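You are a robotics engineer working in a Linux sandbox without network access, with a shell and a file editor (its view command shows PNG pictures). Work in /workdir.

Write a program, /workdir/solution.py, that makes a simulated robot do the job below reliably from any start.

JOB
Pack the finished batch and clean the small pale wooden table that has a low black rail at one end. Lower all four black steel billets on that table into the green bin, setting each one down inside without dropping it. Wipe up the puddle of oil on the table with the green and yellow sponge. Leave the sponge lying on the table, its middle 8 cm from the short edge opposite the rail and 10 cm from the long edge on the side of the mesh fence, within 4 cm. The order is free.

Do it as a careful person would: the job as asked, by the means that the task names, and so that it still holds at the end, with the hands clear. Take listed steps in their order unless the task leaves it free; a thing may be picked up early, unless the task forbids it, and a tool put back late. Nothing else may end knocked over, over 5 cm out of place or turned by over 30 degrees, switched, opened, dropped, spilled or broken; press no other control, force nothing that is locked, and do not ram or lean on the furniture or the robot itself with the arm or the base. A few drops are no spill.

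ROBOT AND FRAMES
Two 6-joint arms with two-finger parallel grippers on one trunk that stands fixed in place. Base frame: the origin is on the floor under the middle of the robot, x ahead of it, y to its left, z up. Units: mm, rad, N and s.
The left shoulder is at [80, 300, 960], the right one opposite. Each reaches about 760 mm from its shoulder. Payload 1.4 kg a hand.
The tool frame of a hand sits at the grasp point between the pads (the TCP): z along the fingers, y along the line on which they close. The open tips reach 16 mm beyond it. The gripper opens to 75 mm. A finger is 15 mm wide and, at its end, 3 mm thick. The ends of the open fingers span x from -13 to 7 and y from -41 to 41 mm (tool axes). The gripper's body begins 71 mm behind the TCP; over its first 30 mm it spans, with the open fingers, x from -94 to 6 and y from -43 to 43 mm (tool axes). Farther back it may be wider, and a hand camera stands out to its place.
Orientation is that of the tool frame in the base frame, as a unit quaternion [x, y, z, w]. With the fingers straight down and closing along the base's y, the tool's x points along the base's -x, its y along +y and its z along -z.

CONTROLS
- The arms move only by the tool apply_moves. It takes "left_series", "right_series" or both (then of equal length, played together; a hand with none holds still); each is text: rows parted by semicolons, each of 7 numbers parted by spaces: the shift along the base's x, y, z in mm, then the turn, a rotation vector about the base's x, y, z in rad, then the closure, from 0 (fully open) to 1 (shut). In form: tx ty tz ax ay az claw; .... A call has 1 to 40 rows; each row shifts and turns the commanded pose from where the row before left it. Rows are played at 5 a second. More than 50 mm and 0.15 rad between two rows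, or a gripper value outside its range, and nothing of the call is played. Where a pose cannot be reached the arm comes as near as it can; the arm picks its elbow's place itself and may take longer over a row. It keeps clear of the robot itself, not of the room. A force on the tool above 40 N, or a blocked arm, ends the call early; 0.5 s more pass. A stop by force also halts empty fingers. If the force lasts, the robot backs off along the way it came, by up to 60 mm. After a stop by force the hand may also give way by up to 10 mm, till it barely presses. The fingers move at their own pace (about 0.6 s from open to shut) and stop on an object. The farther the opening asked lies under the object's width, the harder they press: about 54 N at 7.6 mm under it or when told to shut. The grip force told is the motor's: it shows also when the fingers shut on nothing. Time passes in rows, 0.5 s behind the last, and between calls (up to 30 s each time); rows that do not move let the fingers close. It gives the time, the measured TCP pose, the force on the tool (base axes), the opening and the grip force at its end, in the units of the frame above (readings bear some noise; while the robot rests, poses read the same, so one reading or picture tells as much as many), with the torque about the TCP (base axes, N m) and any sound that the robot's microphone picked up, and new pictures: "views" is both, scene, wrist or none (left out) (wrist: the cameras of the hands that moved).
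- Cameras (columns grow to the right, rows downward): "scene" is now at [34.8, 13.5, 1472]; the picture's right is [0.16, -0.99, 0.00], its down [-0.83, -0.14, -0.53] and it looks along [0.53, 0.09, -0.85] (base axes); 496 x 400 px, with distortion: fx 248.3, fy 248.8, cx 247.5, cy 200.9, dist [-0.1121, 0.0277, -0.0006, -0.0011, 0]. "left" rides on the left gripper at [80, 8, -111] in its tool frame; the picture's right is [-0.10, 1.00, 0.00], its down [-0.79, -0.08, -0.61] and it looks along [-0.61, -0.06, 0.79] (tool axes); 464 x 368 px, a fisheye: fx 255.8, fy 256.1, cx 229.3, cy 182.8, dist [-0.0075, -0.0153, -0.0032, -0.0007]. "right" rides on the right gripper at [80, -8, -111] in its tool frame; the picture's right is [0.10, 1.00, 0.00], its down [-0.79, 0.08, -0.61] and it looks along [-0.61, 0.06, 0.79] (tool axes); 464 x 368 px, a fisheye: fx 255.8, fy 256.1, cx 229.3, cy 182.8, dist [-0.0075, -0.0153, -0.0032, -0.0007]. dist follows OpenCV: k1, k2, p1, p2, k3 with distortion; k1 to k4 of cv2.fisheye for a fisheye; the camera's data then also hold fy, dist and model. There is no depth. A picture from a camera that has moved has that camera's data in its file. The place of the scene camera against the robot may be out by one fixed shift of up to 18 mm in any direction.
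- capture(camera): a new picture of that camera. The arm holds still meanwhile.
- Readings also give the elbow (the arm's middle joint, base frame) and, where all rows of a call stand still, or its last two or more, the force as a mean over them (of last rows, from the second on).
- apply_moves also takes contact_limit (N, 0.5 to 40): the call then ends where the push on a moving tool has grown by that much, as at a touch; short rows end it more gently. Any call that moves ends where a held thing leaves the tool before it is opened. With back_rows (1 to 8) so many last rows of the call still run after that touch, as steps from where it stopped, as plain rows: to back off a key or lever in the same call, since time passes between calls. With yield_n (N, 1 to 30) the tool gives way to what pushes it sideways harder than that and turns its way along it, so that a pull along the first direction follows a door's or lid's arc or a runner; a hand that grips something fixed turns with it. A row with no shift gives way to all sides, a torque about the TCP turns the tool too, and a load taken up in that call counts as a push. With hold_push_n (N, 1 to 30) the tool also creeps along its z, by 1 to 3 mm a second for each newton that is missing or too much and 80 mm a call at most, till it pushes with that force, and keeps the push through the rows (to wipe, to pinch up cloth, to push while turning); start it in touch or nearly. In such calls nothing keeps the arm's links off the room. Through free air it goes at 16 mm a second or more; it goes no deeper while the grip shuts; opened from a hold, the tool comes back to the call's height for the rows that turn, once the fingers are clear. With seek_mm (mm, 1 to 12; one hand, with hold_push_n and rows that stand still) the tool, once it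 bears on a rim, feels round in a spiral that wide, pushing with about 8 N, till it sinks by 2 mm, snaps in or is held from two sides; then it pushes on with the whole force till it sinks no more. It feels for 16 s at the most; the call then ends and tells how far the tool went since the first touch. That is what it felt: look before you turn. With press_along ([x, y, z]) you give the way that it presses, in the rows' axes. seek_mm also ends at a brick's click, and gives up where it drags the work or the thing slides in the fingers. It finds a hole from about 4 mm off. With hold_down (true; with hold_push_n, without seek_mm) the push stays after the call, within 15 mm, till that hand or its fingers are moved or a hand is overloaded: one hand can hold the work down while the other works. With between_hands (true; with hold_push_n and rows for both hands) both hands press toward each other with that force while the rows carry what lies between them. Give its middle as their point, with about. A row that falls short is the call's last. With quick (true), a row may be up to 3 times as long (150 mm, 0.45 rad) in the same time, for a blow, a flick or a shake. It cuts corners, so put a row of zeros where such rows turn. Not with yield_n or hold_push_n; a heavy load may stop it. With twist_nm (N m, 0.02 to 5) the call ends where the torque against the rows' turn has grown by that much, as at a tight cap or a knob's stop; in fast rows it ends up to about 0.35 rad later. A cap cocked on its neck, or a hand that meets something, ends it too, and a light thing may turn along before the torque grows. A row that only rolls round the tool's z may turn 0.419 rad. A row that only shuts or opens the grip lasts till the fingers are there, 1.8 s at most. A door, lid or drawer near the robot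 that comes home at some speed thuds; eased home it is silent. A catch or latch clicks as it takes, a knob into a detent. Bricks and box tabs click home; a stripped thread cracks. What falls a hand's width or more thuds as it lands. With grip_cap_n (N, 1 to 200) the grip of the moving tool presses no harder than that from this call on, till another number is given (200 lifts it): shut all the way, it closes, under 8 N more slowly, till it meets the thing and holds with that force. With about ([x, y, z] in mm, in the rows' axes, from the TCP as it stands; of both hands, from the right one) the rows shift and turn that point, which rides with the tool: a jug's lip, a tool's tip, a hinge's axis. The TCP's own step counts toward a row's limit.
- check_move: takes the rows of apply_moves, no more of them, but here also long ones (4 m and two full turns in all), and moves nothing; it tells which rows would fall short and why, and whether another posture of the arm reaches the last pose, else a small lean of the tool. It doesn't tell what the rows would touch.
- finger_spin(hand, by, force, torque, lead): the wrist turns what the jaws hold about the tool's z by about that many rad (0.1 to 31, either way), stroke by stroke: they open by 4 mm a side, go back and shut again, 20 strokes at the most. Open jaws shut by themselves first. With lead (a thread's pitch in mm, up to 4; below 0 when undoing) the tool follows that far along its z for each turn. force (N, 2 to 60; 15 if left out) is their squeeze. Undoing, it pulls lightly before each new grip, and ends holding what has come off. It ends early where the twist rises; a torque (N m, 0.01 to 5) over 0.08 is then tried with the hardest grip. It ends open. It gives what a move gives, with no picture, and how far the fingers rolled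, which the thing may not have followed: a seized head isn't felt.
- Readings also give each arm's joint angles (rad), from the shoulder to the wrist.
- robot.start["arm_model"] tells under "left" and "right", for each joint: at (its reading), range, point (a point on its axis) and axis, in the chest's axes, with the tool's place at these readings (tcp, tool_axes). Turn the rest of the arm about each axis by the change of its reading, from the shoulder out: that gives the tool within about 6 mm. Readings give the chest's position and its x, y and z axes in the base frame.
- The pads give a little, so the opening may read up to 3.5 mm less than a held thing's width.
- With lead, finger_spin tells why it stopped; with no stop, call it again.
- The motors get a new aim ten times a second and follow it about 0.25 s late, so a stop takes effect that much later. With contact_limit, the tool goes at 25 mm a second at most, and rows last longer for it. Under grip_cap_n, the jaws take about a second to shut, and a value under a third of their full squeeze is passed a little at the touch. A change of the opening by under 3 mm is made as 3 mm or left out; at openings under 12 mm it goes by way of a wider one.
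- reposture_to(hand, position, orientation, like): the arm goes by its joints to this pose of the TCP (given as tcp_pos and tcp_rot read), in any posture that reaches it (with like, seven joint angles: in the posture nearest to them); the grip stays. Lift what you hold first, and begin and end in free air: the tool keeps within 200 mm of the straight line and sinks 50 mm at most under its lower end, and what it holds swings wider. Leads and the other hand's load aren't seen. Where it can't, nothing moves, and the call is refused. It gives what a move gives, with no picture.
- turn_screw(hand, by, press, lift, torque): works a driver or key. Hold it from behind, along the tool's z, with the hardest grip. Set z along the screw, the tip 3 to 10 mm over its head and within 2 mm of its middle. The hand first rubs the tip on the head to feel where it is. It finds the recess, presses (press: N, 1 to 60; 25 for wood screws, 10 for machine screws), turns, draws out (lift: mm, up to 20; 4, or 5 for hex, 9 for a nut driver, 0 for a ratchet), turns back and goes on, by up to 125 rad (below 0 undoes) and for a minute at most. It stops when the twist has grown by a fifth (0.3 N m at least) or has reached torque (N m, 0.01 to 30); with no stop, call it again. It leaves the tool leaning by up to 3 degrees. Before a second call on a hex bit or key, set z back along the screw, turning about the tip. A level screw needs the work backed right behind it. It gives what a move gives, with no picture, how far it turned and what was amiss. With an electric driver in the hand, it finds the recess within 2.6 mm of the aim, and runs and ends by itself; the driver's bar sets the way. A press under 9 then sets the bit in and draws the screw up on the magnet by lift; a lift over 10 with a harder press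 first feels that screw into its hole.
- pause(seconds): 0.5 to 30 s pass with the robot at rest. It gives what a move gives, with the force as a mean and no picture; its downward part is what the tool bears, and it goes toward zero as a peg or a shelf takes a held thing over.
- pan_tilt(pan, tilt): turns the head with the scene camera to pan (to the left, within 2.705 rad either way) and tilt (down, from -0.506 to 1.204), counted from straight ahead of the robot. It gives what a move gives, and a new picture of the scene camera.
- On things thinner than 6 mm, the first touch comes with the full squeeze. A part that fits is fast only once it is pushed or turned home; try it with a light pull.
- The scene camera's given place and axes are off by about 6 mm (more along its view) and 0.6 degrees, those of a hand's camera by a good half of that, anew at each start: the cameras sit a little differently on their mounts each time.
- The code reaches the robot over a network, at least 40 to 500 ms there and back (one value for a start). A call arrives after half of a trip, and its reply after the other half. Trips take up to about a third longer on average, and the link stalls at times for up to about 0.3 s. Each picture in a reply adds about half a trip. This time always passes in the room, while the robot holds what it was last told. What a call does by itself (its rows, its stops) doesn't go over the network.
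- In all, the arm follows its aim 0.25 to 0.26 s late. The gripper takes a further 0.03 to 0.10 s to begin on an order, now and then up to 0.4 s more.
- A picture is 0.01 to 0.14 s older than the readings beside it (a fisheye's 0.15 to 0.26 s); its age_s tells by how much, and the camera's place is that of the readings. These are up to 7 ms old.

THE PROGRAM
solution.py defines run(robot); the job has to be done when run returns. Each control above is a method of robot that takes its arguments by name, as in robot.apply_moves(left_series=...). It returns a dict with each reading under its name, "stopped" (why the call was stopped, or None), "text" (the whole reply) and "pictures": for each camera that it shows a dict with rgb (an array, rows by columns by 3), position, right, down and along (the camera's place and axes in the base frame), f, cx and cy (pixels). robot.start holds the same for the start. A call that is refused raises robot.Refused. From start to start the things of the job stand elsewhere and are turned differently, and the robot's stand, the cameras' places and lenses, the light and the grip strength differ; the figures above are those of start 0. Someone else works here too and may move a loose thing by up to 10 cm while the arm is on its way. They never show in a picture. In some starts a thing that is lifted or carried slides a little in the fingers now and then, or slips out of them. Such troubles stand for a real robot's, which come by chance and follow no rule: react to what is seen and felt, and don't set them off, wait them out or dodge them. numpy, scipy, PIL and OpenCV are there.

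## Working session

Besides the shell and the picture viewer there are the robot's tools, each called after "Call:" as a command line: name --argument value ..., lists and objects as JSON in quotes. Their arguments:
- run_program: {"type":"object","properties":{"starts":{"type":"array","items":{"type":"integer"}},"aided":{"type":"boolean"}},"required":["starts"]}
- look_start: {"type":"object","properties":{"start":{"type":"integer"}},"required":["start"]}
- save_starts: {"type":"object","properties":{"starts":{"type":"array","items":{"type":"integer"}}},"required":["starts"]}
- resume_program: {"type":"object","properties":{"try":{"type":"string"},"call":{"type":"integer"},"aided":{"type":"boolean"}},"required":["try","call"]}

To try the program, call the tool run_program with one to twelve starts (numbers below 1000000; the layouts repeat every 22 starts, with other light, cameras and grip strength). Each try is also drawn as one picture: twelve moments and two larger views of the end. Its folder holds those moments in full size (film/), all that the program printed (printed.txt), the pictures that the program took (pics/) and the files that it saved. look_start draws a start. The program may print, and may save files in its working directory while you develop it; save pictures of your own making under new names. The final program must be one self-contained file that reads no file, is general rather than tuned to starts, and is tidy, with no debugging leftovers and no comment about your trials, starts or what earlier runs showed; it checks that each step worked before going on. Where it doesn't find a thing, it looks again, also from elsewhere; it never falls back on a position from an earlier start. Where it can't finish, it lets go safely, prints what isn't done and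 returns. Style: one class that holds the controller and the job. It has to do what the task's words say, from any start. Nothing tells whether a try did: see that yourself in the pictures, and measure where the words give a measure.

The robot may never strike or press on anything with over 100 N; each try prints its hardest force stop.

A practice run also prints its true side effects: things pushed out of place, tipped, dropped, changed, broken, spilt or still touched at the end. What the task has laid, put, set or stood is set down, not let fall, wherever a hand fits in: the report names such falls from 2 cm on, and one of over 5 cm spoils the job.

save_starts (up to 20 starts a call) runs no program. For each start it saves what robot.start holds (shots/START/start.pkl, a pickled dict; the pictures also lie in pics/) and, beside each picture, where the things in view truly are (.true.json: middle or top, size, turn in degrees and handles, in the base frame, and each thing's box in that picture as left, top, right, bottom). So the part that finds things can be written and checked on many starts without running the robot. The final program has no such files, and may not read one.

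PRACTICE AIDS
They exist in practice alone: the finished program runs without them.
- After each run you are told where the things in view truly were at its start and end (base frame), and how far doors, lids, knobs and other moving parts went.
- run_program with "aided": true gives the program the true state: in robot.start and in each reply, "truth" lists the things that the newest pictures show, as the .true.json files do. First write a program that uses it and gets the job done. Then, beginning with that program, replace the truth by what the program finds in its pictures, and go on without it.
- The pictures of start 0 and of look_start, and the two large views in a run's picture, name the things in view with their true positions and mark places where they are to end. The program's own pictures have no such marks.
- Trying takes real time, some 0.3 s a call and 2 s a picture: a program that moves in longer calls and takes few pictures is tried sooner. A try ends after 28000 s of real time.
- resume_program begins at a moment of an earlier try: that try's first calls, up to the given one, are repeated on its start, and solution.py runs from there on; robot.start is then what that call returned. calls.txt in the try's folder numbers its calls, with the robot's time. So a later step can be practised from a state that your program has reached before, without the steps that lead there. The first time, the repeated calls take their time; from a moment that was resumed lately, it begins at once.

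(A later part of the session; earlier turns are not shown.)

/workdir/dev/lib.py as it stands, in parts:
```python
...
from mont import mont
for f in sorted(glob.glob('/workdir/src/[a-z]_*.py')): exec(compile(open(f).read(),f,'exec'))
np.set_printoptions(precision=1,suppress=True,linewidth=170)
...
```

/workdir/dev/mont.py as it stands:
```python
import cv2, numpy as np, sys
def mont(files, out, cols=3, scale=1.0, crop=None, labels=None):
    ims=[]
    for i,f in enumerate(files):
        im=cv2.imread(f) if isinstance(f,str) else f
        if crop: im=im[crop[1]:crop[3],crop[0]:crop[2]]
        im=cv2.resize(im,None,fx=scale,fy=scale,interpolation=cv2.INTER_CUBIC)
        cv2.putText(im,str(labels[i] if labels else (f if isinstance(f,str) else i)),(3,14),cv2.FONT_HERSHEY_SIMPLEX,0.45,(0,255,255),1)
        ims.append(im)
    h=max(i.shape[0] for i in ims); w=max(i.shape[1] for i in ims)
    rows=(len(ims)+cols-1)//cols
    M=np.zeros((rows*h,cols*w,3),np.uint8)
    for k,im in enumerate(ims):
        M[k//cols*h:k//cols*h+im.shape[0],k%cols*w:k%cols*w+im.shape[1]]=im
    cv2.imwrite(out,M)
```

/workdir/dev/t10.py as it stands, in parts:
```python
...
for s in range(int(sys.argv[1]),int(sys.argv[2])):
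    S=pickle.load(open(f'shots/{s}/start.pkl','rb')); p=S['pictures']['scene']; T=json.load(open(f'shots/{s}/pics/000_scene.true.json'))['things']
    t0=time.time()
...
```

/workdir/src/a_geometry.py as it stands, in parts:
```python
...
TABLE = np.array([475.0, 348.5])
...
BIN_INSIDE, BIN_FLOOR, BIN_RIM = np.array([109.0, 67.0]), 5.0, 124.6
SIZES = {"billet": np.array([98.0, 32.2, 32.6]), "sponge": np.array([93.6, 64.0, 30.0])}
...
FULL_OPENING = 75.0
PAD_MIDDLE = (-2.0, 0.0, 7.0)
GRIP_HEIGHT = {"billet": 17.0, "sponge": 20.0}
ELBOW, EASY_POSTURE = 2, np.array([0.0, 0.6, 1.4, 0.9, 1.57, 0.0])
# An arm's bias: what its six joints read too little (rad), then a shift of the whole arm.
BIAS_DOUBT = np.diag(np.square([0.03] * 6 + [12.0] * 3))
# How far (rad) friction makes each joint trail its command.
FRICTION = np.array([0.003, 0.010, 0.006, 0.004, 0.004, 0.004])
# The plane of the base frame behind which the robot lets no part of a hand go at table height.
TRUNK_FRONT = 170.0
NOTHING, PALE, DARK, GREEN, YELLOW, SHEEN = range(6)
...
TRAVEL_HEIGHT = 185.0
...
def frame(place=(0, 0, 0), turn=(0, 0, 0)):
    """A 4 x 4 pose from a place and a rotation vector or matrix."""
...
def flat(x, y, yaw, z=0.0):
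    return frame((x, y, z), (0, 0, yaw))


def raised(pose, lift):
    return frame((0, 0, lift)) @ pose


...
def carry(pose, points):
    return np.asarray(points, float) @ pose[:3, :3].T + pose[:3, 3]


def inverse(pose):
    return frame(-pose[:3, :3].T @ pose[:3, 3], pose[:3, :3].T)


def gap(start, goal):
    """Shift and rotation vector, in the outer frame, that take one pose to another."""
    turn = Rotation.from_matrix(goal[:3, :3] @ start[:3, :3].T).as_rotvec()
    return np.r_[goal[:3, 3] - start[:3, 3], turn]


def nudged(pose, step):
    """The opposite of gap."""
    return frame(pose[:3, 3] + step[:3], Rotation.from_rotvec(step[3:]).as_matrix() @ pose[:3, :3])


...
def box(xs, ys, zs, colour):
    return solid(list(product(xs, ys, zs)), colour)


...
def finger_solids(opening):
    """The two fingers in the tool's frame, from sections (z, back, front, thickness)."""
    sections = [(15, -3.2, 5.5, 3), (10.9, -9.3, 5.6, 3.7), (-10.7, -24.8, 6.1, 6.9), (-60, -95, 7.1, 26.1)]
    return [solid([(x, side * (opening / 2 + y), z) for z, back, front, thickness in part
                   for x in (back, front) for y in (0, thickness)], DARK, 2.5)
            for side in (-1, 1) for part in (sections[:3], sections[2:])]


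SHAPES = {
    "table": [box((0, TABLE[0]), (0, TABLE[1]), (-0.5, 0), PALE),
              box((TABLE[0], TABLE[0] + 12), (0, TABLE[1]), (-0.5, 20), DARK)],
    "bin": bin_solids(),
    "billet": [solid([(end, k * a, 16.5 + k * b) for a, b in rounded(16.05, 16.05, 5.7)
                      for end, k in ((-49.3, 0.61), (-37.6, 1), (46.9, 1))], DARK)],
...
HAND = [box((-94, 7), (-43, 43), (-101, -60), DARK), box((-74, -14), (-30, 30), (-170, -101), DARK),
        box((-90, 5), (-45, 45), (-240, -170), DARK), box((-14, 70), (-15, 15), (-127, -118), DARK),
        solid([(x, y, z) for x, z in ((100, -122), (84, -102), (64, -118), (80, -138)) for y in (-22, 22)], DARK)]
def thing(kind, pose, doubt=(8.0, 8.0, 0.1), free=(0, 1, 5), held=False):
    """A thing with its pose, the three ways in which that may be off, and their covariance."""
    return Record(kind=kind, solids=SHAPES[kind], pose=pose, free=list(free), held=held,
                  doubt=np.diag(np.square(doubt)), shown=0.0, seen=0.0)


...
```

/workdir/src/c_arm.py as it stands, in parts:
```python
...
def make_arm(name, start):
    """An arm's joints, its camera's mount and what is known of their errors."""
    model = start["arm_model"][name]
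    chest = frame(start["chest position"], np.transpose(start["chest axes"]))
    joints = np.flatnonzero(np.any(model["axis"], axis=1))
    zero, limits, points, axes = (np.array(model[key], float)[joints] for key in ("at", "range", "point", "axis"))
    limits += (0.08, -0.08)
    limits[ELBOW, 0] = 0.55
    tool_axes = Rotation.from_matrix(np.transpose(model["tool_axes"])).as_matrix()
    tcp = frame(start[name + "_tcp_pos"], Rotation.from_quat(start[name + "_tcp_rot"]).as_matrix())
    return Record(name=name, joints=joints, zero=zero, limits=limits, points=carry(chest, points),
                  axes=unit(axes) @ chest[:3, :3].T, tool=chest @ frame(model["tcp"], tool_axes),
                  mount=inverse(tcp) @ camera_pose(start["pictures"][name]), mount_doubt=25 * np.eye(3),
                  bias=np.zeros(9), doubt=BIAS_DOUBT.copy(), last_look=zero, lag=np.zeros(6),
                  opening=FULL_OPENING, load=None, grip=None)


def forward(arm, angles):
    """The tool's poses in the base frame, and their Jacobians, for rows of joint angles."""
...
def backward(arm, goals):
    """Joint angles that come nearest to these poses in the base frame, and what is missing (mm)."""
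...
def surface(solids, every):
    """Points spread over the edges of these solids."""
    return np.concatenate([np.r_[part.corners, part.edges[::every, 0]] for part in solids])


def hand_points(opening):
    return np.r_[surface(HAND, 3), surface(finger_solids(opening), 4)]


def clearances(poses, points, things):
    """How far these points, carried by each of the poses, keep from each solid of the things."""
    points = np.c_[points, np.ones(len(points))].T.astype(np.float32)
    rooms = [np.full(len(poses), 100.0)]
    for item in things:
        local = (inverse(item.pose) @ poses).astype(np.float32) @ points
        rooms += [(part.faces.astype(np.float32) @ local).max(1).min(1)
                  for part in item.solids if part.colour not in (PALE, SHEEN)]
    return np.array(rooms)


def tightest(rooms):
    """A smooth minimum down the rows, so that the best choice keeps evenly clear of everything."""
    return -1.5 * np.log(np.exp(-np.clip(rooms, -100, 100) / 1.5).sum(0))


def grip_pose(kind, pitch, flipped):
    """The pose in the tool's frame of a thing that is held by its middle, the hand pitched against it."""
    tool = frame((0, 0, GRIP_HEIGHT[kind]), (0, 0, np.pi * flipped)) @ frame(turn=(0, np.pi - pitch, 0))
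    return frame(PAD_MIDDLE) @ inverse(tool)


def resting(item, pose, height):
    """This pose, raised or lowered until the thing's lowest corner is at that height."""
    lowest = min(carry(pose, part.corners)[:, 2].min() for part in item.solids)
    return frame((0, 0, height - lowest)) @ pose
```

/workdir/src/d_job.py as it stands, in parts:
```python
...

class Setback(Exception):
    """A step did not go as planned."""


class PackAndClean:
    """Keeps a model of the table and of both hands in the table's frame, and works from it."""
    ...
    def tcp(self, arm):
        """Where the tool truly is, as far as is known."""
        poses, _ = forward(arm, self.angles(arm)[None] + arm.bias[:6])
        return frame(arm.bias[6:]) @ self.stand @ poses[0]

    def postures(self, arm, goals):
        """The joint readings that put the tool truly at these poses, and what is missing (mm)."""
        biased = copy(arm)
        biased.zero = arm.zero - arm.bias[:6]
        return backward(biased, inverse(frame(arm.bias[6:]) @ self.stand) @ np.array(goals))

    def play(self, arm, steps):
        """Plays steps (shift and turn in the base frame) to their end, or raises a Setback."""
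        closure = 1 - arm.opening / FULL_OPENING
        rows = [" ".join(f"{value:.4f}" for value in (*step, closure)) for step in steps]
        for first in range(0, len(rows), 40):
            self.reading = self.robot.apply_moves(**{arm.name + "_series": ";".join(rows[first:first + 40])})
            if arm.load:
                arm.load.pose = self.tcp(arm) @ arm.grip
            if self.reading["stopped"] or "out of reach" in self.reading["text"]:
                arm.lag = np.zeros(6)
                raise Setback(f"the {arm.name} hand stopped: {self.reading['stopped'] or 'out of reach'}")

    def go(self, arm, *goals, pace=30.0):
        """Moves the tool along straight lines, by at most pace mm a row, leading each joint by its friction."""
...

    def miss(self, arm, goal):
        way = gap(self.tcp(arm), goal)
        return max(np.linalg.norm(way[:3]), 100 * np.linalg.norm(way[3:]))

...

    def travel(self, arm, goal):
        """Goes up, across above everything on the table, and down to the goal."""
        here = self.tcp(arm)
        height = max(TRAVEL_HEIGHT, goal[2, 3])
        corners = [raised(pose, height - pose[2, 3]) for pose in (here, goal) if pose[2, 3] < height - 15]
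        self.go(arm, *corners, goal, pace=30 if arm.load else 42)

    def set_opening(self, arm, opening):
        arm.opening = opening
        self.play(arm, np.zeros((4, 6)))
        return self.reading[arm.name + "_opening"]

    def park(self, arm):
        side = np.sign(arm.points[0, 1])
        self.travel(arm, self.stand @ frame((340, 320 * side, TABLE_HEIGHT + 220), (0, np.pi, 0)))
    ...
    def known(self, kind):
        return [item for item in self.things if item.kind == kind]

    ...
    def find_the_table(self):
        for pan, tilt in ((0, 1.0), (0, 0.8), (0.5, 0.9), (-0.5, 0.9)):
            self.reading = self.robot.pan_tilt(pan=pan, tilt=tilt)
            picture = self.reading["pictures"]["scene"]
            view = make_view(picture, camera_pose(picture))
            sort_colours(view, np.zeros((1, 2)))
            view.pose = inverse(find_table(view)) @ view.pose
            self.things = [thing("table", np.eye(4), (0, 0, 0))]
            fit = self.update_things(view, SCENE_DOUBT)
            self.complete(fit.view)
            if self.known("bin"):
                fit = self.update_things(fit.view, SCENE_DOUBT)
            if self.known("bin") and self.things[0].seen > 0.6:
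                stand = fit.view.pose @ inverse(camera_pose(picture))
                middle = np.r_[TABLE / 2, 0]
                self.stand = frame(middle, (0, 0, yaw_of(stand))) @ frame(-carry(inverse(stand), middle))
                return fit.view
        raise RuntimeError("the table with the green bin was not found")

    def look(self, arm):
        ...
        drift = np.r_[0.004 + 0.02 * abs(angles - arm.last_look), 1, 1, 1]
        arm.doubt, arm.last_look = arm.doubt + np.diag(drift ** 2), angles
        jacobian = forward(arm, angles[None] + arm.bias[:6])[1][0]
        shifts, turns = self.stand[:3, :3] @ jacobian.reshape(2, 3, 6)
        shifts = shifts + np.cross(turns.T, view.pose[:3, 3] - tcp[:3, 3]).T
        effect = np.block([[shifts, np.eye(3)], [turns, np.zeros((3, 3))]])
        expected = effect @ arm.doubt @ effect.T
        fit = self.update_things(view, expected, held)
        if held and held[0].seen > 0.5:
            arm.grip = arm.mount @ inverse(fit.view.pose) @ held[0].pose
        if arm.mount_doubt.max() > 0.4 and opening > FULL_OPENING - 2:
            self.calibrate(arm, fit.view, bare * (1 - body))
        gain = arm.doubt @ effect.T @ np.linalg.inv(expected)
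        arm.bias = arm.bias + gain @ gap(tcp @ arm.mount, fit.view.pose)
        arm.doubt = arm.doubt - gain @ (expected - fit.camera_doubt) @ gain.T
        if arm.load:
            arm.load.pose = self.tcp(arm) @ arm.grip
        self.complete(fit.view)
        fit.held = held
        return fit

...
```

View /workdir/dev/m0.png

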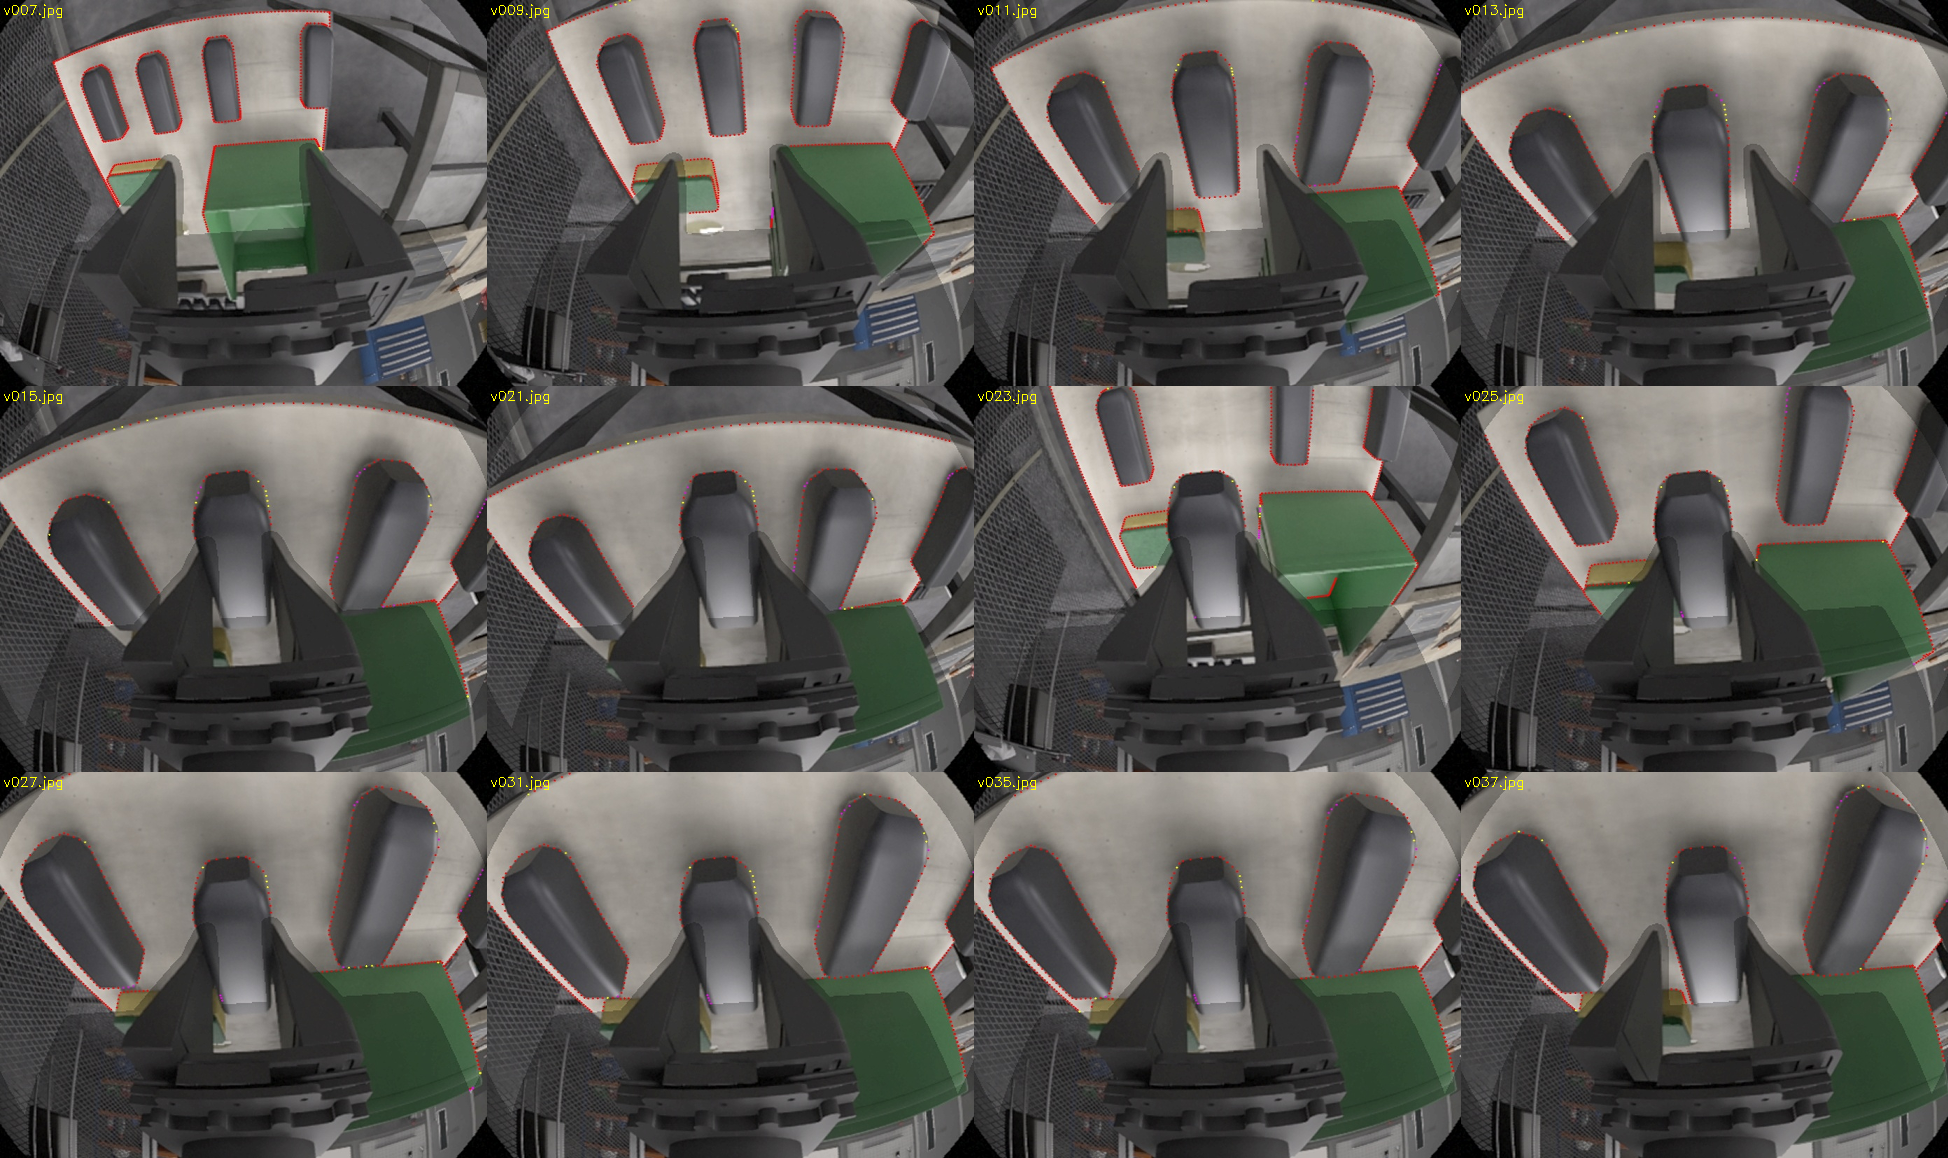

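```bash
cd /workdir && cat > dev/t15.py <<'E'
exec(open('/workdir/dev/lib.py').read())
np.set_printoptions(precision=3,suppress=True,linewidth=190)
def track(path,h):
    L=pickle.load(open(path,'rb')); S=L[0][2]; a=make_arm(h,S); a.limits=np.array(S['arm_model'][h]['range'])[a.joints]
    cmd=frame(S[h+'_tcp_pos'],Rotation.from_quat(S[h+'_tcp_rot']).as_matrix()); R=[]; qp=np.array(S[h+'_joint angles'])[a.joints]
    for i,(n,k,r) in enumerate(L):
        if n!='apply_moves' or h+'_series' not in k: continue
        if 'out of reach' in r['text'] or r['stopped']: break
        for row in k[h+'_series'].split(';'): cmd=nudged(cmd,np.array(row.split(),float)[:6])
        q=np.array(r[h+'_joint angles'])[a.joints]; P,J=forward(a,q[None])
        meas=frame(r[h+'_tcp_pos'],Rotation.from_quat(r[h+'_tcp_rot']).as_matrix())
        qc=backward(a,(nudged(P[0],gap(meas,cmd)))[None])[0][0]
        R.append(Record(i=i,lag=qc-q,dq=q-qp,q=q,Jz=J[0][2],F=np.array(r[h+'_contact_force']),op=r[h+'_opening'],z=meas[2,3],J=J[0],T=np.array(r[h+'_ft_torque']))); qp=q
    return R
f=lambda v,k=1000:' '.join('%4d'%round(x*k) for x in v)
if __name__=='__main__':
  for p in sys.argv[1:]:
    for r in track(p+'/log.pkl','left'): print('%3d'%r.i,'dq',f(r.dq),'| lag',f(r.lag),'| Jz',f(r.Jz,1),'| tau',f(-r.J.T@np.r_[r.F/1000,r.T],100),r.op)
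E
python dev/t15.py runs/010_start0 runs/010_start1
```

```text
  1 dq  -63 -255  125  131    2  -55 | lag   -7  -11    5   -3   -3   -8 | Jz    0 -261 -206   44    3    0 | tau  -20   41  158  102   14   -9 74.9
  4 dq  887  288 -337  -17   64  885 | lag    8   11   -7    1   12    9 | Jz    0 -364 -237   14  -21    0 | tau   39  -13 -103  -90  -18   19 74.9
  6 dq -108 -176  231  -79  -47  -64 | lag   -1   -9    8  -10   -6   -2 | Jz    0 -323 -239   10  -27    2 | tau  -43   19  106   84   21  -14 74.9
  8 dq  192  272  -68 -305  141  179 | lag    4   21  -11   10    9    8 | Jz    0 -405 -257  -21   -8    3 | tau   21   87   65   12   -5    2 56.0
 10 dq    5  128   71 -187    6    9 | lag    5   13    3   -3   11    8 | Jz    0 -407 -232  -18   -8    2 | tau    7   72   20  -18    3    6 56.0
 12 dq    4   73   30 -103    0    4 | lag    6   16    0   -4   13    8 | Jz    0 -406 -217  -19   -8    2 | tau   -9   79   33   -7    9    1 56.0
 14 dq    1    2    0   -2    3    0 | lag    5   15    0    0   10    7 | Jz    0 -406 -217  -19   -7    2 | tau   27   20  -41  -54   11    9 32.9
 16 dq    0   -2   -2    4    0    1 | lag    4  -17  -13   20    9    7 | Jz    0 -406 -218  -19   -7    2 | tau   13 -224 -191  -62   -3   11 32.9
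 17 dq    0   -2    0    7    2    0 | lag    4  -31  -12   27    7    6 | Jz    0 -405 -217  -17   -7    2 | tau   24 -216  -24   73   -6   -4 32.9
 18 dq    0   -2    0   19    2    0 | lag    4  -41  -17   27    6    5 | Jz    0 -401 -213  -13   -7    1 | tau   25 -221   12  107  -12  -13 32.9
 19 dq    0   -3   -1   28    0    2 | lag    4  -49  -23   20    7    5 | Jz    0 -395 -208   -7   -7    0 | tau   32 -259   -6  112  -11  -15 32.9
 20 dq    0  -12    3   35    0    0 | lag    4  -52  -29    8    5    5 | Jz    0 -388 -203   -1   -7    0 | tau    8 -341 -231  -42    1    5 32.9
 22 dq  -59 -112 -407  464  -25  -59 | lag    0  -50  -39   -3    2   -2 | Jz    0 -426 -263  -12   -9    2 | tau  -26 -364 -237  -23   13   -5 32.9
 24 dq    9   44  313 -414   32    5 | lag    2  -24  -18  -26   11    0 | Jz    0 -422 -250  -27   -4    3 | tau   12 -248 -128   -4    7   -4 32.9
 26 dq    8   92   49 -141   19    2 | lag    5  -24  -24  -15   16    1 | Jz    0 -421 -231  -27   -1    2 | tau   19 -248 -129  -14   11   -1 32.9
 28 dq    2    9   12  -16    2    0 | lag    3  -24  -18  -23   14    1 | Jz    0 -418 -227  -25   -1    2 | tau   14 -199  -95   -9   14   -1 32.9
 29 dq    0    2    2   -2    0    0 | lag    4  -13  -12  -34   15    1 | Jz    0 -417 -226  -25   -1    2 | tau   36  -91  -78  -35    8    4 32.9
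 30 dq    0    0    0    0    0    0 | lag    3   -2   -9  -48   15    1 | Jz    0 -417 -226  -25   -1    2 | tau   50  -48  -91  -66    6    8 32.9
 32 dq    0    0    0   -1    0   -4 | lag    3    8   -7  -61   15    3 | Jz    0 -418 -226  -25   -1    2 | tau   54  102   27  -33    7    4 32.9
 33 dq    0    1    0   -2    0    0 | lag    3   20   -6  -73   15    5 | Jz    0 -418 -226  -25   -1    2 | tau   11   59  -78 -104   21   12 32.9
 34 dq    0    0    0   -2   -2   -1 | lag    2   31   -5  -84   14    7 | Jz    0 -418 -226  -26   -1    2 | tau   -2  182   15  -79   31    9 32.9
 36 dq    2    9    0  -43    8    0 | lag    2   22   -4  -39    7    7 | Jz    0 -427 -233  -34    0    3 | tau   -6   74  -21  -49    3    8 45.8
 38 dq -925 -590   59  747 -282 -878 | lag   -1    9   -8    5   -5   -5 | Jz    0 -275 -214   36  -13    3 | tau   -5  -36 -108  -63   -4   -3 45.8
  1 dq  -56 -258  145  100   -5  -54 | lag   -8   -3   -4    2   -3   -4 | Jz    0 -259 -205   44    3    0 | tau  -32   39  124   77   19  -10 75.0
  4 dq  875  328 -483   87   75  867 | lag    3   10   -6    3    1    3 | Jz    0 -373 -238   14  -19    0 | tau   13  -68 -156 -113   -9   19 75.0
  6 dq -112 -166  312 -112  -26  -71 | lag   -5   -6    2   -3   -6   -1 | Jz    0 -320 -225   24  -21   -1 | tau    0   34  149  113    7  -23 75.0
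  8 dq  192  267  -66 -297  150  195 | lag    2   12    8   -8    6    1 | Jz    0 -399 -243   -5   -2   -1 | tau  -10   88  104   43    5   -7 56.0
 10 dq    3  115   92 -212    5   -3 | lag    4    9    3   -1    7   -8 | Jz    0 -401 -221   -7   -1   -1 | tau   40   45    6  -18  -11    1 56.0
 12 dq    7   81    7  -84    5    0 | lag    3   10    7   -7    4   -5 | Jz    0 -402 -208   -6    0   -1 | tau    6   42    4  -19    1    3 56.0
 14 dq    0    0    4   -7   -2   -2 | lag    2    9    5   -2    4   -4 | Jz    0 -403 -208   -6    0   -1 | tau   34  101   68    8   -3    1 32.9
 16 dq    0   -2   -2    9    0    0 | lag    2  -21  -11   18    4   -2 | Jz    0 -402 -207   -5    0   -1 | tau   32 -228 -147  -21  -12    7 32.9
 17 dq    0    0   -4   17    2    0 | lag    2  -35   -9   14    5   -3 | Jz    0 -399 -204   -2    0   -1 | tau   -2 -256 -130    2    1    0 32.9
 18 dq    0   -3    0   16    0    0 | lag    2  -44  -16   17    3   -3 | Jz    0 -396 -202    1    0   -2 | tau   27 -269  -17  105  -10   -9 32.9
 19 dq    0   -4    0   28    0    0 | lag    2  -54  -20    7    5   -3 | Jz    0 -390 -196    7    0   -3 | tau  -28 -285  -43   92   13  -14 32.9
 20 dq    0  -10    0   21    0   -4 | lag    2  -56  -26    8    3   -1 | Jz    0 -387 -195   10    0   -3 | tau   27 -284   24  149   -8  -21 32.9
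 22 dq  -42 -123 -391  439    0  -45 | lag   -6  -49  -37   -6    7   -5 | Jz    0 -425 -258   -7    1   -1 | tau  -44 -442 -319  -62   28    1 32.9
 24 dq   -3   44  329 -412   23    2 | lag   -4  -31  -14  -26   13    1 | Jz    0 -417 -240  -16    5    0 | tau  -49 -214  -64   38   30   -7 32.9
 26 dq    5   79   50 -129   12    1 | lag    7  -25  -20  -26   25    5 | Jz    0 -415 -223  -16    7   -1 | tau   -6 -223 -136  -29   11    5 32.9
 28 dq    4   10   16  -21    9    0 | lag    3  -26  -18  -25   17    6 | Jz    0 -412 -218  -15    9   -1 | tau   12 -261 -160  -37   12    6 32.9
 29 dq    0    2    7  -14    0    0 | lag    2  -19  -13  -30   15    5 | Jz    0 -412 -218  -16    9   -1 | tau   29  -86    1   26   11   -3 32.9
 30 dq    0    2    0    0    0    0 | lag    2   -9   -7  -44   15    5 | Jz    0 -411 -217  -16    9   -1 | tau   70  -68  -67  -38   -2    8 32.9
 32 dq    0    0    0    0    0    0 | lag    2    2   -5  -57   15    5 | Jz    0 -411 -217  -16    9   -1 | tau    1   25  -52  -67   25   11 32.9
 33 dq    0    1    0   -1    0   -1 | lag    3   13   -3  -69   15    6 | Jz    0 -411 -217  -16    9   -1 | tau   21  129   28  -44   13    5 32.9
 34 dq    0    2    0   -4    0   -2 | lag    2   23   -3  -77   15    7 | Jz    0 -412 -217  -16    9   -1 | tau   47   83 -132 -165    9   24 32.8
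 36 dq    1   12    0  -45   10    5 | lag    2   10    0  -35    7    4 | Jz    0 -420 -223  -25   10    0 | tau   24   15 -103  -96  -12   23 45.9
 38 dq -904 -597  140  687 -298 -852 | lag   -8    9  -12   10    0  -13 | Jz    0 -263 -199   48   -7    2 | tau  -27  -51 -124  -68   14   -8 45.8
```

```bash
cd /workdir
python - <<'E'
p='src/a_geometry.py'; s=open(p).read()
s=s.replace('''# How far (rad) friction makes each joint trail its command.
FRICTION = np.array([0.003, 0.010, 0.006, 0.004, 0.004, 0.004])
''','''# How far (rad) friction makes each joint trail its command, and the joints' stiffness (N mm / rad).
FRICTION = np.array([0.003, 0.010, 0.006, 0.004, 0.004, 0.004])
STIFFNESS = np.array([80e3, 80e3, 80e3, 10e3, 10e3, 10e3])
''')
s=s.replace('''GRIP_HEIGHT = {"billet": 17.0, "sponge": 20.0}
''','''GRIP_HEIGHT = {"billet": 17.0, "sponge": 20.0}
WEIGHT = {"billet": 7.7, "sponge": 0.0}
SPREAD = {"billet": 54.0, "sponge": FULL_OPENING}
RELEASE = {"billet": 45.0, "sponge": FULL_OPENING}
PITCHES = np.radians(np.arange(0, 49, 4))
BERTH = np.array([53.0, 28.5])
''')
open(p,'w').write(s)

p='src/c_arm.py'; s=open(p).read()
s=s.replace("opening=FULL_OPENING, load=None, grip=None)","opening=FULL_OPENING, bearing=0.0, load=None, grip=None)")
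s=s.replace("np.r_[surface(HAND, 3), surface(finger_solids(opening), 4)]","np.r_[surface(HAND, 1), surface(finger_solids(opening), 2)]")
a=s.index('def resting(')
s=s[:a]+'''def tipped(pose, lean, tilt):
    """A billet's pose on level ground, rocked about its length and its width till it stands on an edge."""
    middle = frame((0, 0, SIZES["billet"][2] / 2))
    rocked = pose @ middle @ frame(turn=(lean, 0, 0)) @ frame(turn=(0, tilt, 0)) @ inverse(middle)
    return raised(rocked, pose[2, 3] - carry(rocked, SHAPES["billet"][0].corners)[:, 2].min())


def block_points(kind):
    x, y, z = SIZES[kind]
    return surface([box((-x / 2, x / 2), (-y / 2, y / 2), (0, z), DARK)], 1)


def over_table(poses, margin):
    return (abs(np.asarray(poses)[..., :2, 3] - TABLE / 2) < TABLE / 2 - margin).all(-1)


def line(start, goal, shares):
    return [nudged(start, gap(start, goal) * share) for share in shares]
'''
open(p,'w').write(s)

p='src/d_job.py'; s=open(p).read()
s=s.replace('''class Setback(Exception):
    """A step did not go as planned."""


''','').replace("or raises a Setback","or raises a RuntimeError").replace("raise Setback(","raise RuntimeError(")
a=s.index('    def go('); b=s.index('    def miss(')
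s=s[:a]+'''    def go(self, arm, *goals, pace=30.0, bearing=None):
        """Moves the tool along straight lines, by at most pace mm a row.

        Each joint is led by its friction and by what it gives under the weight that the hand bears;
        bearing (N, below zero to press down) changes that weight from now on."""
        path = [self.tcp(arm)]
        for goal in goals:
            way = gap(path[-1], goal)
            count = int(1.6 * max(np.linalg.norm(way[:3]) / pace, np.linalg.norm(way[3:]) / 0.12)) + 1
            count = max(count, 1 if bearing is None else 5)
            path += line(path[-1], goal, (1 - np.cos(np.pi * np.arange(1, count + 1) / count)) / 2)
        angles = np.r_[[self.angles(arm)], self.postures(arm, path[1:])[0]]
        weights = np.interp(range(len(path)), (0, 4), (arm.bearing, arm.bearing if bearing is None else bearing))
        arm.bearing = weights[-1]
        friction = FRICTION * (1 + abs(arm.bearing) / 20)
        lags = [arm.lag]
        for change in np.diff(angles, axis=0):
            lags.append(np.clip(lags[-1] + 5 * change, -friction, friction))
        give = forward(arm, angles)[1][:, 2] * weights[:, None] / STIFFNESS
        poses, _ = forward(arm, angles + lags + give)
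        steps = []
        for step in map(gap, poses, poses[1:]):
            parts = int(max(np.linalg.norm(step[:3]) / 48, np.linalg.norm(step[3:]) / 0.14)) + 1
            steps += [step / parts] * parts
        self.play(arm, steps + [np.zeros(6)])
        arm.lag = np.clip(lags[-1] + 0.5 * (angles[-1] - self.angles(arm)), -friction, friction)

'''+s[b:]
a=s.index('    def travel('); b=s.index('    def set_opening(')
s=s[:a]+'''    def travel(self, arm, goal):
        """Goes across to the goal: low where the way is clear, else above everything on the table."""
        here = self.tcp(arm)
        ends = [raised(pose, max(here[2, 3], goal[2, 3]) - pose[2, 3]) for pose in (here, goal)]
        way = np.array(line(*ends, np.linspace(0, 1, 20)))
        points = hand_points(FULL_OPENING)
        if arm.load:
            points = np.r_[points, carry(arm.grip, block_points(arm.load.kind))]
        if not over_table(way, 0).all() or clearances(way, points, self.things).min() < 8:
            ends = [raised(pose, max(0, TRAVEL_HEIGHT - pose[2, 3])) for pose in ends]
        corners = [end for end, pose in zip(ends, (here, goal)) if end[2, 3] > pose[2, 3] + 8]
        self.go(arm, *corners, goal, pace=30 if arm.load else 42)

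'''+s[b:]
s=s.replace('''        if held and held[0].seen > 0.5:
            arm.grip = arm.mount @ inverse(fit.view.pose) @ held[0].pose
''','''        if held and held[0].seen > 0.5:
            grip = arm.mount @ inverse(fit.view.pose) @ held[0].pose
            slide = gap(np.eye(4), inverse(arm.grip) @ grip)[held[0].free]
            if slide @ np.linalg.solve(held[0].doubt, slide) > 20:
                arm.grip = grip
''')
open(p,'w').write(s)
E
cat > src/e_plan.py <<'E'

    # ------------------------------------------------------------ planning

    def ease(self, arm, places, grips, opening, things):
        """The room (mm) that the hand has with a thing at each place in each grip.

        It counts the things around, the robot's trunk and the end of the arm's reach."""
        poses = (np.array(places)[:, None] @ np.linalg.inv(grips)).reshape(-1, 4, 4)
        lifted = poses.copy()
        lifted[:, 2, 3] = TRAVEL_HEIGHT
        angles, missing = self.postures(arm, np.r_[poses, lifted])
        ease = (40 * (angles[:, ELBOW] - 0.58) - 5 * missing).reshape(2, -1).min(0)
        rows = np.flatnonzero(ease > -1)
        if len(rows):
            points = hand_points(opening)
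            as_read = forward(arm, angles[rows])[0]
            trunk = (as_read[:, 0, :3] @ points.T).min(1) + as_read[:, 0, 3] - TRUNK_FRONT
            ease[rows] = tightest(np.r_[clearances(poses[rows], points, things), [ease[rows], trunk]])
        return np.minimum(ease, 15).reshape(len(places), len(grips))

    def berths(self):
        """Groups of places for the next billet in the bin, each with what it would rest on; the best first."""
        container = self.known("bin")[0]
        corners = sorted((container.pose @ flat(*(BERTH * signs), 0, BIN_FLOOR) for signs in product((1, -1), (1, -1))),
                         key=lambda pose: -carry(inverse(self.stand), pose[:3, 3])[0])
        for corner in corners:
            yield [(corner @ flat(x, y, 0), 0.4 * np.hypot(x, y)) for x, y in product((0, -4, 4), (0, -3, 3))], None
        yield [(container.pose @ flat(x, y, 0, BIN_FLOOR), 0)
               for x, y in product(np.linspace(-54, 54, 7), np.linspace(-32, 32, 5))], None
        for item in sorted(filter(self.packed, self.things), key=lambda item: item.pose[2, 3]):
            yield [(raised(item.pose, SIZES["billet"][2]), 0)], item

    def berthing(self, arm, berth, grips, tilts=(0,)):
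        """For each grip, the ease of the best place in a group of berths, and that place."""
        group, support = berth
        things = [item for item in self.things if item is not support]
        container = self.known("bin")[0]
        options = []
        for (pose, cost), room in zip(group, tightest(clearances([pose for pose, _ in group], block_points("billet"), things))):
            inward = np.sign(pose[:3, 1] @ (pose[:3, 3] - container.pose[:3, 3]))
            leans = np.radians((0, 6) if support else (4, 11, 15)) * inward
            options += [(tipped(pose, lean, tilt) @ flat(0, 0, turn), room, cost + 15 * abs(tilt))
                        for lean, tilt, turn in product(leans, tilts, (0, np.pi)) if room > 1]
        if not options:
            return np.full(len(grips), -np.inf), [None] * len(grips)
        places, rooms, costs = map(np.array, zip(*options))
        ease = self.ease(arm, places, grips, RELEASE["billet"], things)
        ease = tightest(np.array(np.broadcast_arrays(ease, rooms[:, None]))) - costs[:, None]
        return ease.max(0), places[ease.argmax(0)]
E
sed -i 's/        local = (inverse(item.pose) @ poses).astype/        local = (inverse(item.pose) @ np.array(poses)).astype/' src/c_arm.py
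cat > dev/t16.py <<'E'
exec(open('/workdir/dev/lib.py').read().replace("for f in sorted(glob.glob('/workdir/src/[a-z]_*.py')): exec(compile(open(f).read(),f,'exec'))","exec(''.join(open(f).read() for f in sorted(glob.glob('/workdir/src/[a-z]_*.py'))))"))
import time
def job(s,shift=(0,0,0)):
    S=pickle.load(open(f'shots/{s}/start.pkl','rb')); j=PackAndClean(Record(start=S))
    O=np.array([244,-185.6,720]); j.stand=frame(-O-shift)
    j.things=[thing('table',np.eye(4)),thing('bin',flat(530-O[0],80-O[1],0)),thing('sponge',flat(460-O[0],-110-O[1],np.pi/2))]+[thing('billet',flat(x-O[0],y-O[1],0)) for x,y in((319,-117),(321,-41),(316,36),(306,143))]
    return j
if __name__=='__main__':
  for shift in ((0,0,0),(50,-50,0)):
    j=job(0,shift); grips=np.array([grip_pose('billet',p,0) for p in PITCHES]); print(np.degrees(PITCHES))
    for b in j.known('billet'):
        for a in j.arms: print(b.pose[:2,3],a.name[0],np.maximum(-9,j.ease(a,[b.pose],grips,54,[t for t in j.things if t is not b])[0]))
    B=j.known('bin')[0]
    for k in range(4):
        berth=list(j.berths())[k]; best=None
        for a in j.arms:
            t0=time.time(); e,p=j.berthing(a,berth,grips); L=inverse(B.pose)@p[e.argmax()]
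            print(k,a.name[0],np.maximum(e,-9),L[:3,3],np.degrees(Rotation.from_matrix(L[:3,:3]).as_euler('xyz')),'%.1fs'%(time.time()-t0))
        j.things.append(thing('billet',berth[0][0][0]))
    for berth in list(j.berths())[5:]:
        for a in j.arms: print('top',a.name[0],np.maximum(-9,j.berthing(a,berth,grips)[0]))
E
sed -i "s|^for f in sorted(glob.glob('/workdir/src/\[a-z\]_\*.py')): exec(compile(open(f).read(),f,'exec'))|exec(''.join(open(f).read() for f in sorted(glob.glob('/workdir/src/[a-z]_*.py'))))|" dev/lib.py; python dev/t16.py
```

```text
[ 0.  4.  8. 12. 16. 20. 24. 28. 32. 36. 40. 44. 48.]
[75.  68.6] l [-9.  -9.  -9.   4.8  9.8  9.   3.3 -1.6 -5.9 -9.  -9.  -9.  -9. ]
[75.  68.6] r [15.  15.  15.  15.  15.   9.   3.3 -1.6 -5.9 -9.  -9.  -9.  -9. ]
[ 77.  144.6] l [ 0.8  5.6 10.9 15.  15.  11.   5.3  0.4 -3.9 -7.3 -9.  -9.  -9. ]
[ 77.  144.6] r [ 0.8  5.6 10.9 15.  15.  11.   5.3  0.4 -3.9 -7.3 -9.  -9.  -9. ]
[ 72.  221.6] l [ 5.8 10.6 15.  15.  12.4  6.   0.3 -4.6 -8.9 -9.  -9.  -9.  -9. ]
[ 72.  221.6] r [ 5.8 10.6 15.  15.  12.4  6.   0.3 -4.6 -8.9 -9.  -9.  -9.  -9. ]
[ 62.  328.6] l [15.  15.  15.   9.4  2.4 -4.  -9.  -9.  -9.  -9.  -9.  -9.  -9. ]
[ 62.  328.6] r [-9.  -9.  -9.  -9.  -1.2 -4.  -9.  -9.  -9.  -9.  -9.  -9.  -9. ]
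0 l [-9.  -9.  -9.  -9.  -9.  -9.  -9.  -1.8  4.4  3.4  1.1  0.3 -0.5] [53.  32.7  7.4] [15.  0.  0.] 0.2s
0 r [-9.  -9.  -9.  -9.  -9.  -9.  -9.  -9.  -9.  -9.  -9.  -9.  -1.8] [57.  29.7  7.4] [15.  0.  0.] 0.2s
1 l [-9.  -9.  -9.  -9.  -9.  -9.   1.1  3.3  2.9  1.8  0.2 -1.3 -2.3] [ 53.  -31.6   6.6] [-11.   0.   0.] 0.2s
1 r [-9.  -9.  -9.  -9.  -9.  -9.  -9.  -9.  -9.  -9.  -9.  -9.  -4.3] [ 53.  -29.6   5.2] [-4.  0.  0.] 0.2s
2 l [-9.  -1.7  4.   5.   4.2  3.2  2.  -0.5 -2.  -2.3 -2.7 -2.4 -1.9] [-53.   31.6   6.6] [11.  0.  0.] 0.3s
2 r [-9.  -9.  -9.  -9.  -9.  -9.   0.9 -1.6 -2.  -2.3 -2.7 -2.4 -1.9] [-53.   32.7   7.4] [15.  0.  0.] 0.2s
3 l [ 1.5  5.   5.1  4.7  4.   3.   1.9 -0.6 -2.1 -2.3 -2.8 -2.5 -2.5] [-53.  -31.6   6.6] [-11.   0.   0.] 0.3s
3 r [-9.  -9.  -9.  -9.  -9.  -9.  -9.  -3.5 -3.  -2.3 -2.8 -2.5 -2.5] [-53.  -31.6   6.6] [-11.   0.   0.] 0.2s
top l [-9.  -9.  -9.  -9.  -9.  -9.  -7.5 -0.5 -0.7 -1.2 -1.9 -2.3 -2.9]
top r [-9. -9. -9. -9. -9. -9. -9. -9. -9. -9. -9. -9. -9.]
top l [-9.  -9.  -9.  -9.  -9.  -9.  -9.  -1.1 -0.7 -1.2 -1.9 -2.3 -2.9]
top r [-9.  -9.  -9.  -9.  -9.  -9.  -9.  -9.  -9.  -9.  -9.  -9.  -2.9]
top l [-9.  -1.7  1.   0.8  0.6  0.3  0.  -0.4 -1.4 -2.4 -3.  -2.4 -2.5]
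top r [-9.  -9.  -9.  -9.  -9.  -9.  -9.  -9.  -2.  -2.4 -3.  -2.4 -2.5]
top l [-9.  -1.2  1.   0.8  0.6  0.3  0.  -0.4 -1.4 -2.4 -3.  -2.4 -2.5]
top r [-9.  -9.  -9.  -9.  -9.  -9.  -8.1 -1.9 -1.4 -2.4 -3.  -2.4 -2.5]
[ 0.  4.  8. 12. 16. 20. 24. 28. 32. 36. 40. 44. 48.]
[75.  68.6] l [-9.  -9.  -9.  -9.  -9.  -9.  -9.  -9.  -9.  -9.   3.6  9.1 10.5]
[75.  68.6] r [15.  15.  15.  15.  15.  15.  15.  15.  15.  15.  15.  15.  10.8]
[ 77.  144.6] l [-9.  -9.  -9.  -0.9  6.7 12.2 15.  15.  15.  15.  15.  15.  12.7]
[ 77.  144.6] r [ 0.8  5.6 10.9 15.  15.  15.  15.  15.  15.  15.  15.  15.  12.7]
[ 72.  221.6] l [ 5.7 10.6 15.  15.  15.  15.  15.  15.  15.  15.  15.  15.   7.8]
[ 72.  221.6] r [ 5.8 10.6 15.  15.  15.  15.  15.  15.  15.  15.  15.  15.   7.8]
[ 62.  328.6] l [15.  15.  15.  15.  15.  15.  15.  15.  15.  15.  15.   9.4 -2.2]
[ 62.  328.6] r [-9.  -9.  -8.3  4.6 10.4 15.  15.  15.  15.  15.  15.   9.4 -2.2]
0 l [-9.  -9.  -9.  -9.  -9.  -9.  -9.  -9.  -9.  -9.  -9.  -2.5 -0.7] [57.  32.7  7.4] [15.  0.  0.] 0.2s
0 r [-9.  -9.  -9.  -9.  -9.  -9.  -9.  -9.  -9.  -9.  -9.  -9.  -3.7] [49.  32.7  7.4] [15.  0.  0.] 0.2s
1 l [-9.  -9.  -9.  -9.  -9.  -9.  -9.  -9.  -9.  -9.  -1.4 -1.4 -2.3] [ 53.  -32.7   7.4] [-15.   0.   0.] 0.2s
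1 r [-9. -9. -9. -9. -9. -9. -9. -9. -9. -9. -9. -9. -9.] [ 49.  -32.6   5.2] [-4.  0.  0.] 0.2s
2 l [-9.  -9.  -9.  -9.  -9.  -2.5 -0.3 -0.5 -2.  -2.3 -2.7 -2.4 -1.9] [-53.   31.6   6.6] [11.  0.  0.] 0.2s
2 r [-9.  -9.  -9.  -9.  -9.  -9.  -2.4 -2.4 -2.  -2.3 -2.7 -2.4 -1.9] [-53.   32.7   7.4] [15.  0.  0.] 0.2s
3 l [-9.  -9.  -9.  -9.  -0.8  2.1  1.9 -0.6 -2.1 -2.3 -2.8 -2.5 -2.5] [-53.  -31.6   6.6] [-11.   0.   0.] 0.2s
3 r [-9.  -9.  -9.  -9.  -9.  -9.  -9.  -4.7 -3.  -2.3 -2.8 -2.5 -2.5] [-53.  -31.6   6.6] [-11.   0.   0.] 0.2s
top l [-9.  -9.  -9.  -9.  -9.  -9.  -9.  -9.  -9.  -9.  -3.2 -2.3 -2.9]
top r [-9. -9. -9. -9. -9. -9. -9. -9. -9. -9. -9. -9. -9.]
top l [-9.  -9.  -9.  -9.  -9.  -9.  -9.  -9.  -9.  -9.  -9.  -7.7 -3. ]
top r [-9.  -9.  -9.  -9.  -9.  -9.  -9.  -9.  -9.  -9.  -9.  -9.  -1.5]
top l [-9.  -9.  -9.  -9.  -9.  -1.8 -0.  -0.4 -1.4 -2.4 -3.  -2.4 -2.5]
top r [-9.  -9.  -9.  -9.  -9.  -9.  -9.  -9.  -1.8 -2.4 -3.  -2.4 -2.5]
top l [-9.  -9.  -9.  -9.  -9.  -9.  -0.  -0.4 -1.4 -2.4 -3.  -2.4 -2.5]
top r [-9.  -9.  -9.  -9.  -9.  -9.  -9.  -1.9 -1.4 -2.4 -3.  -2.4 -2.5]
```

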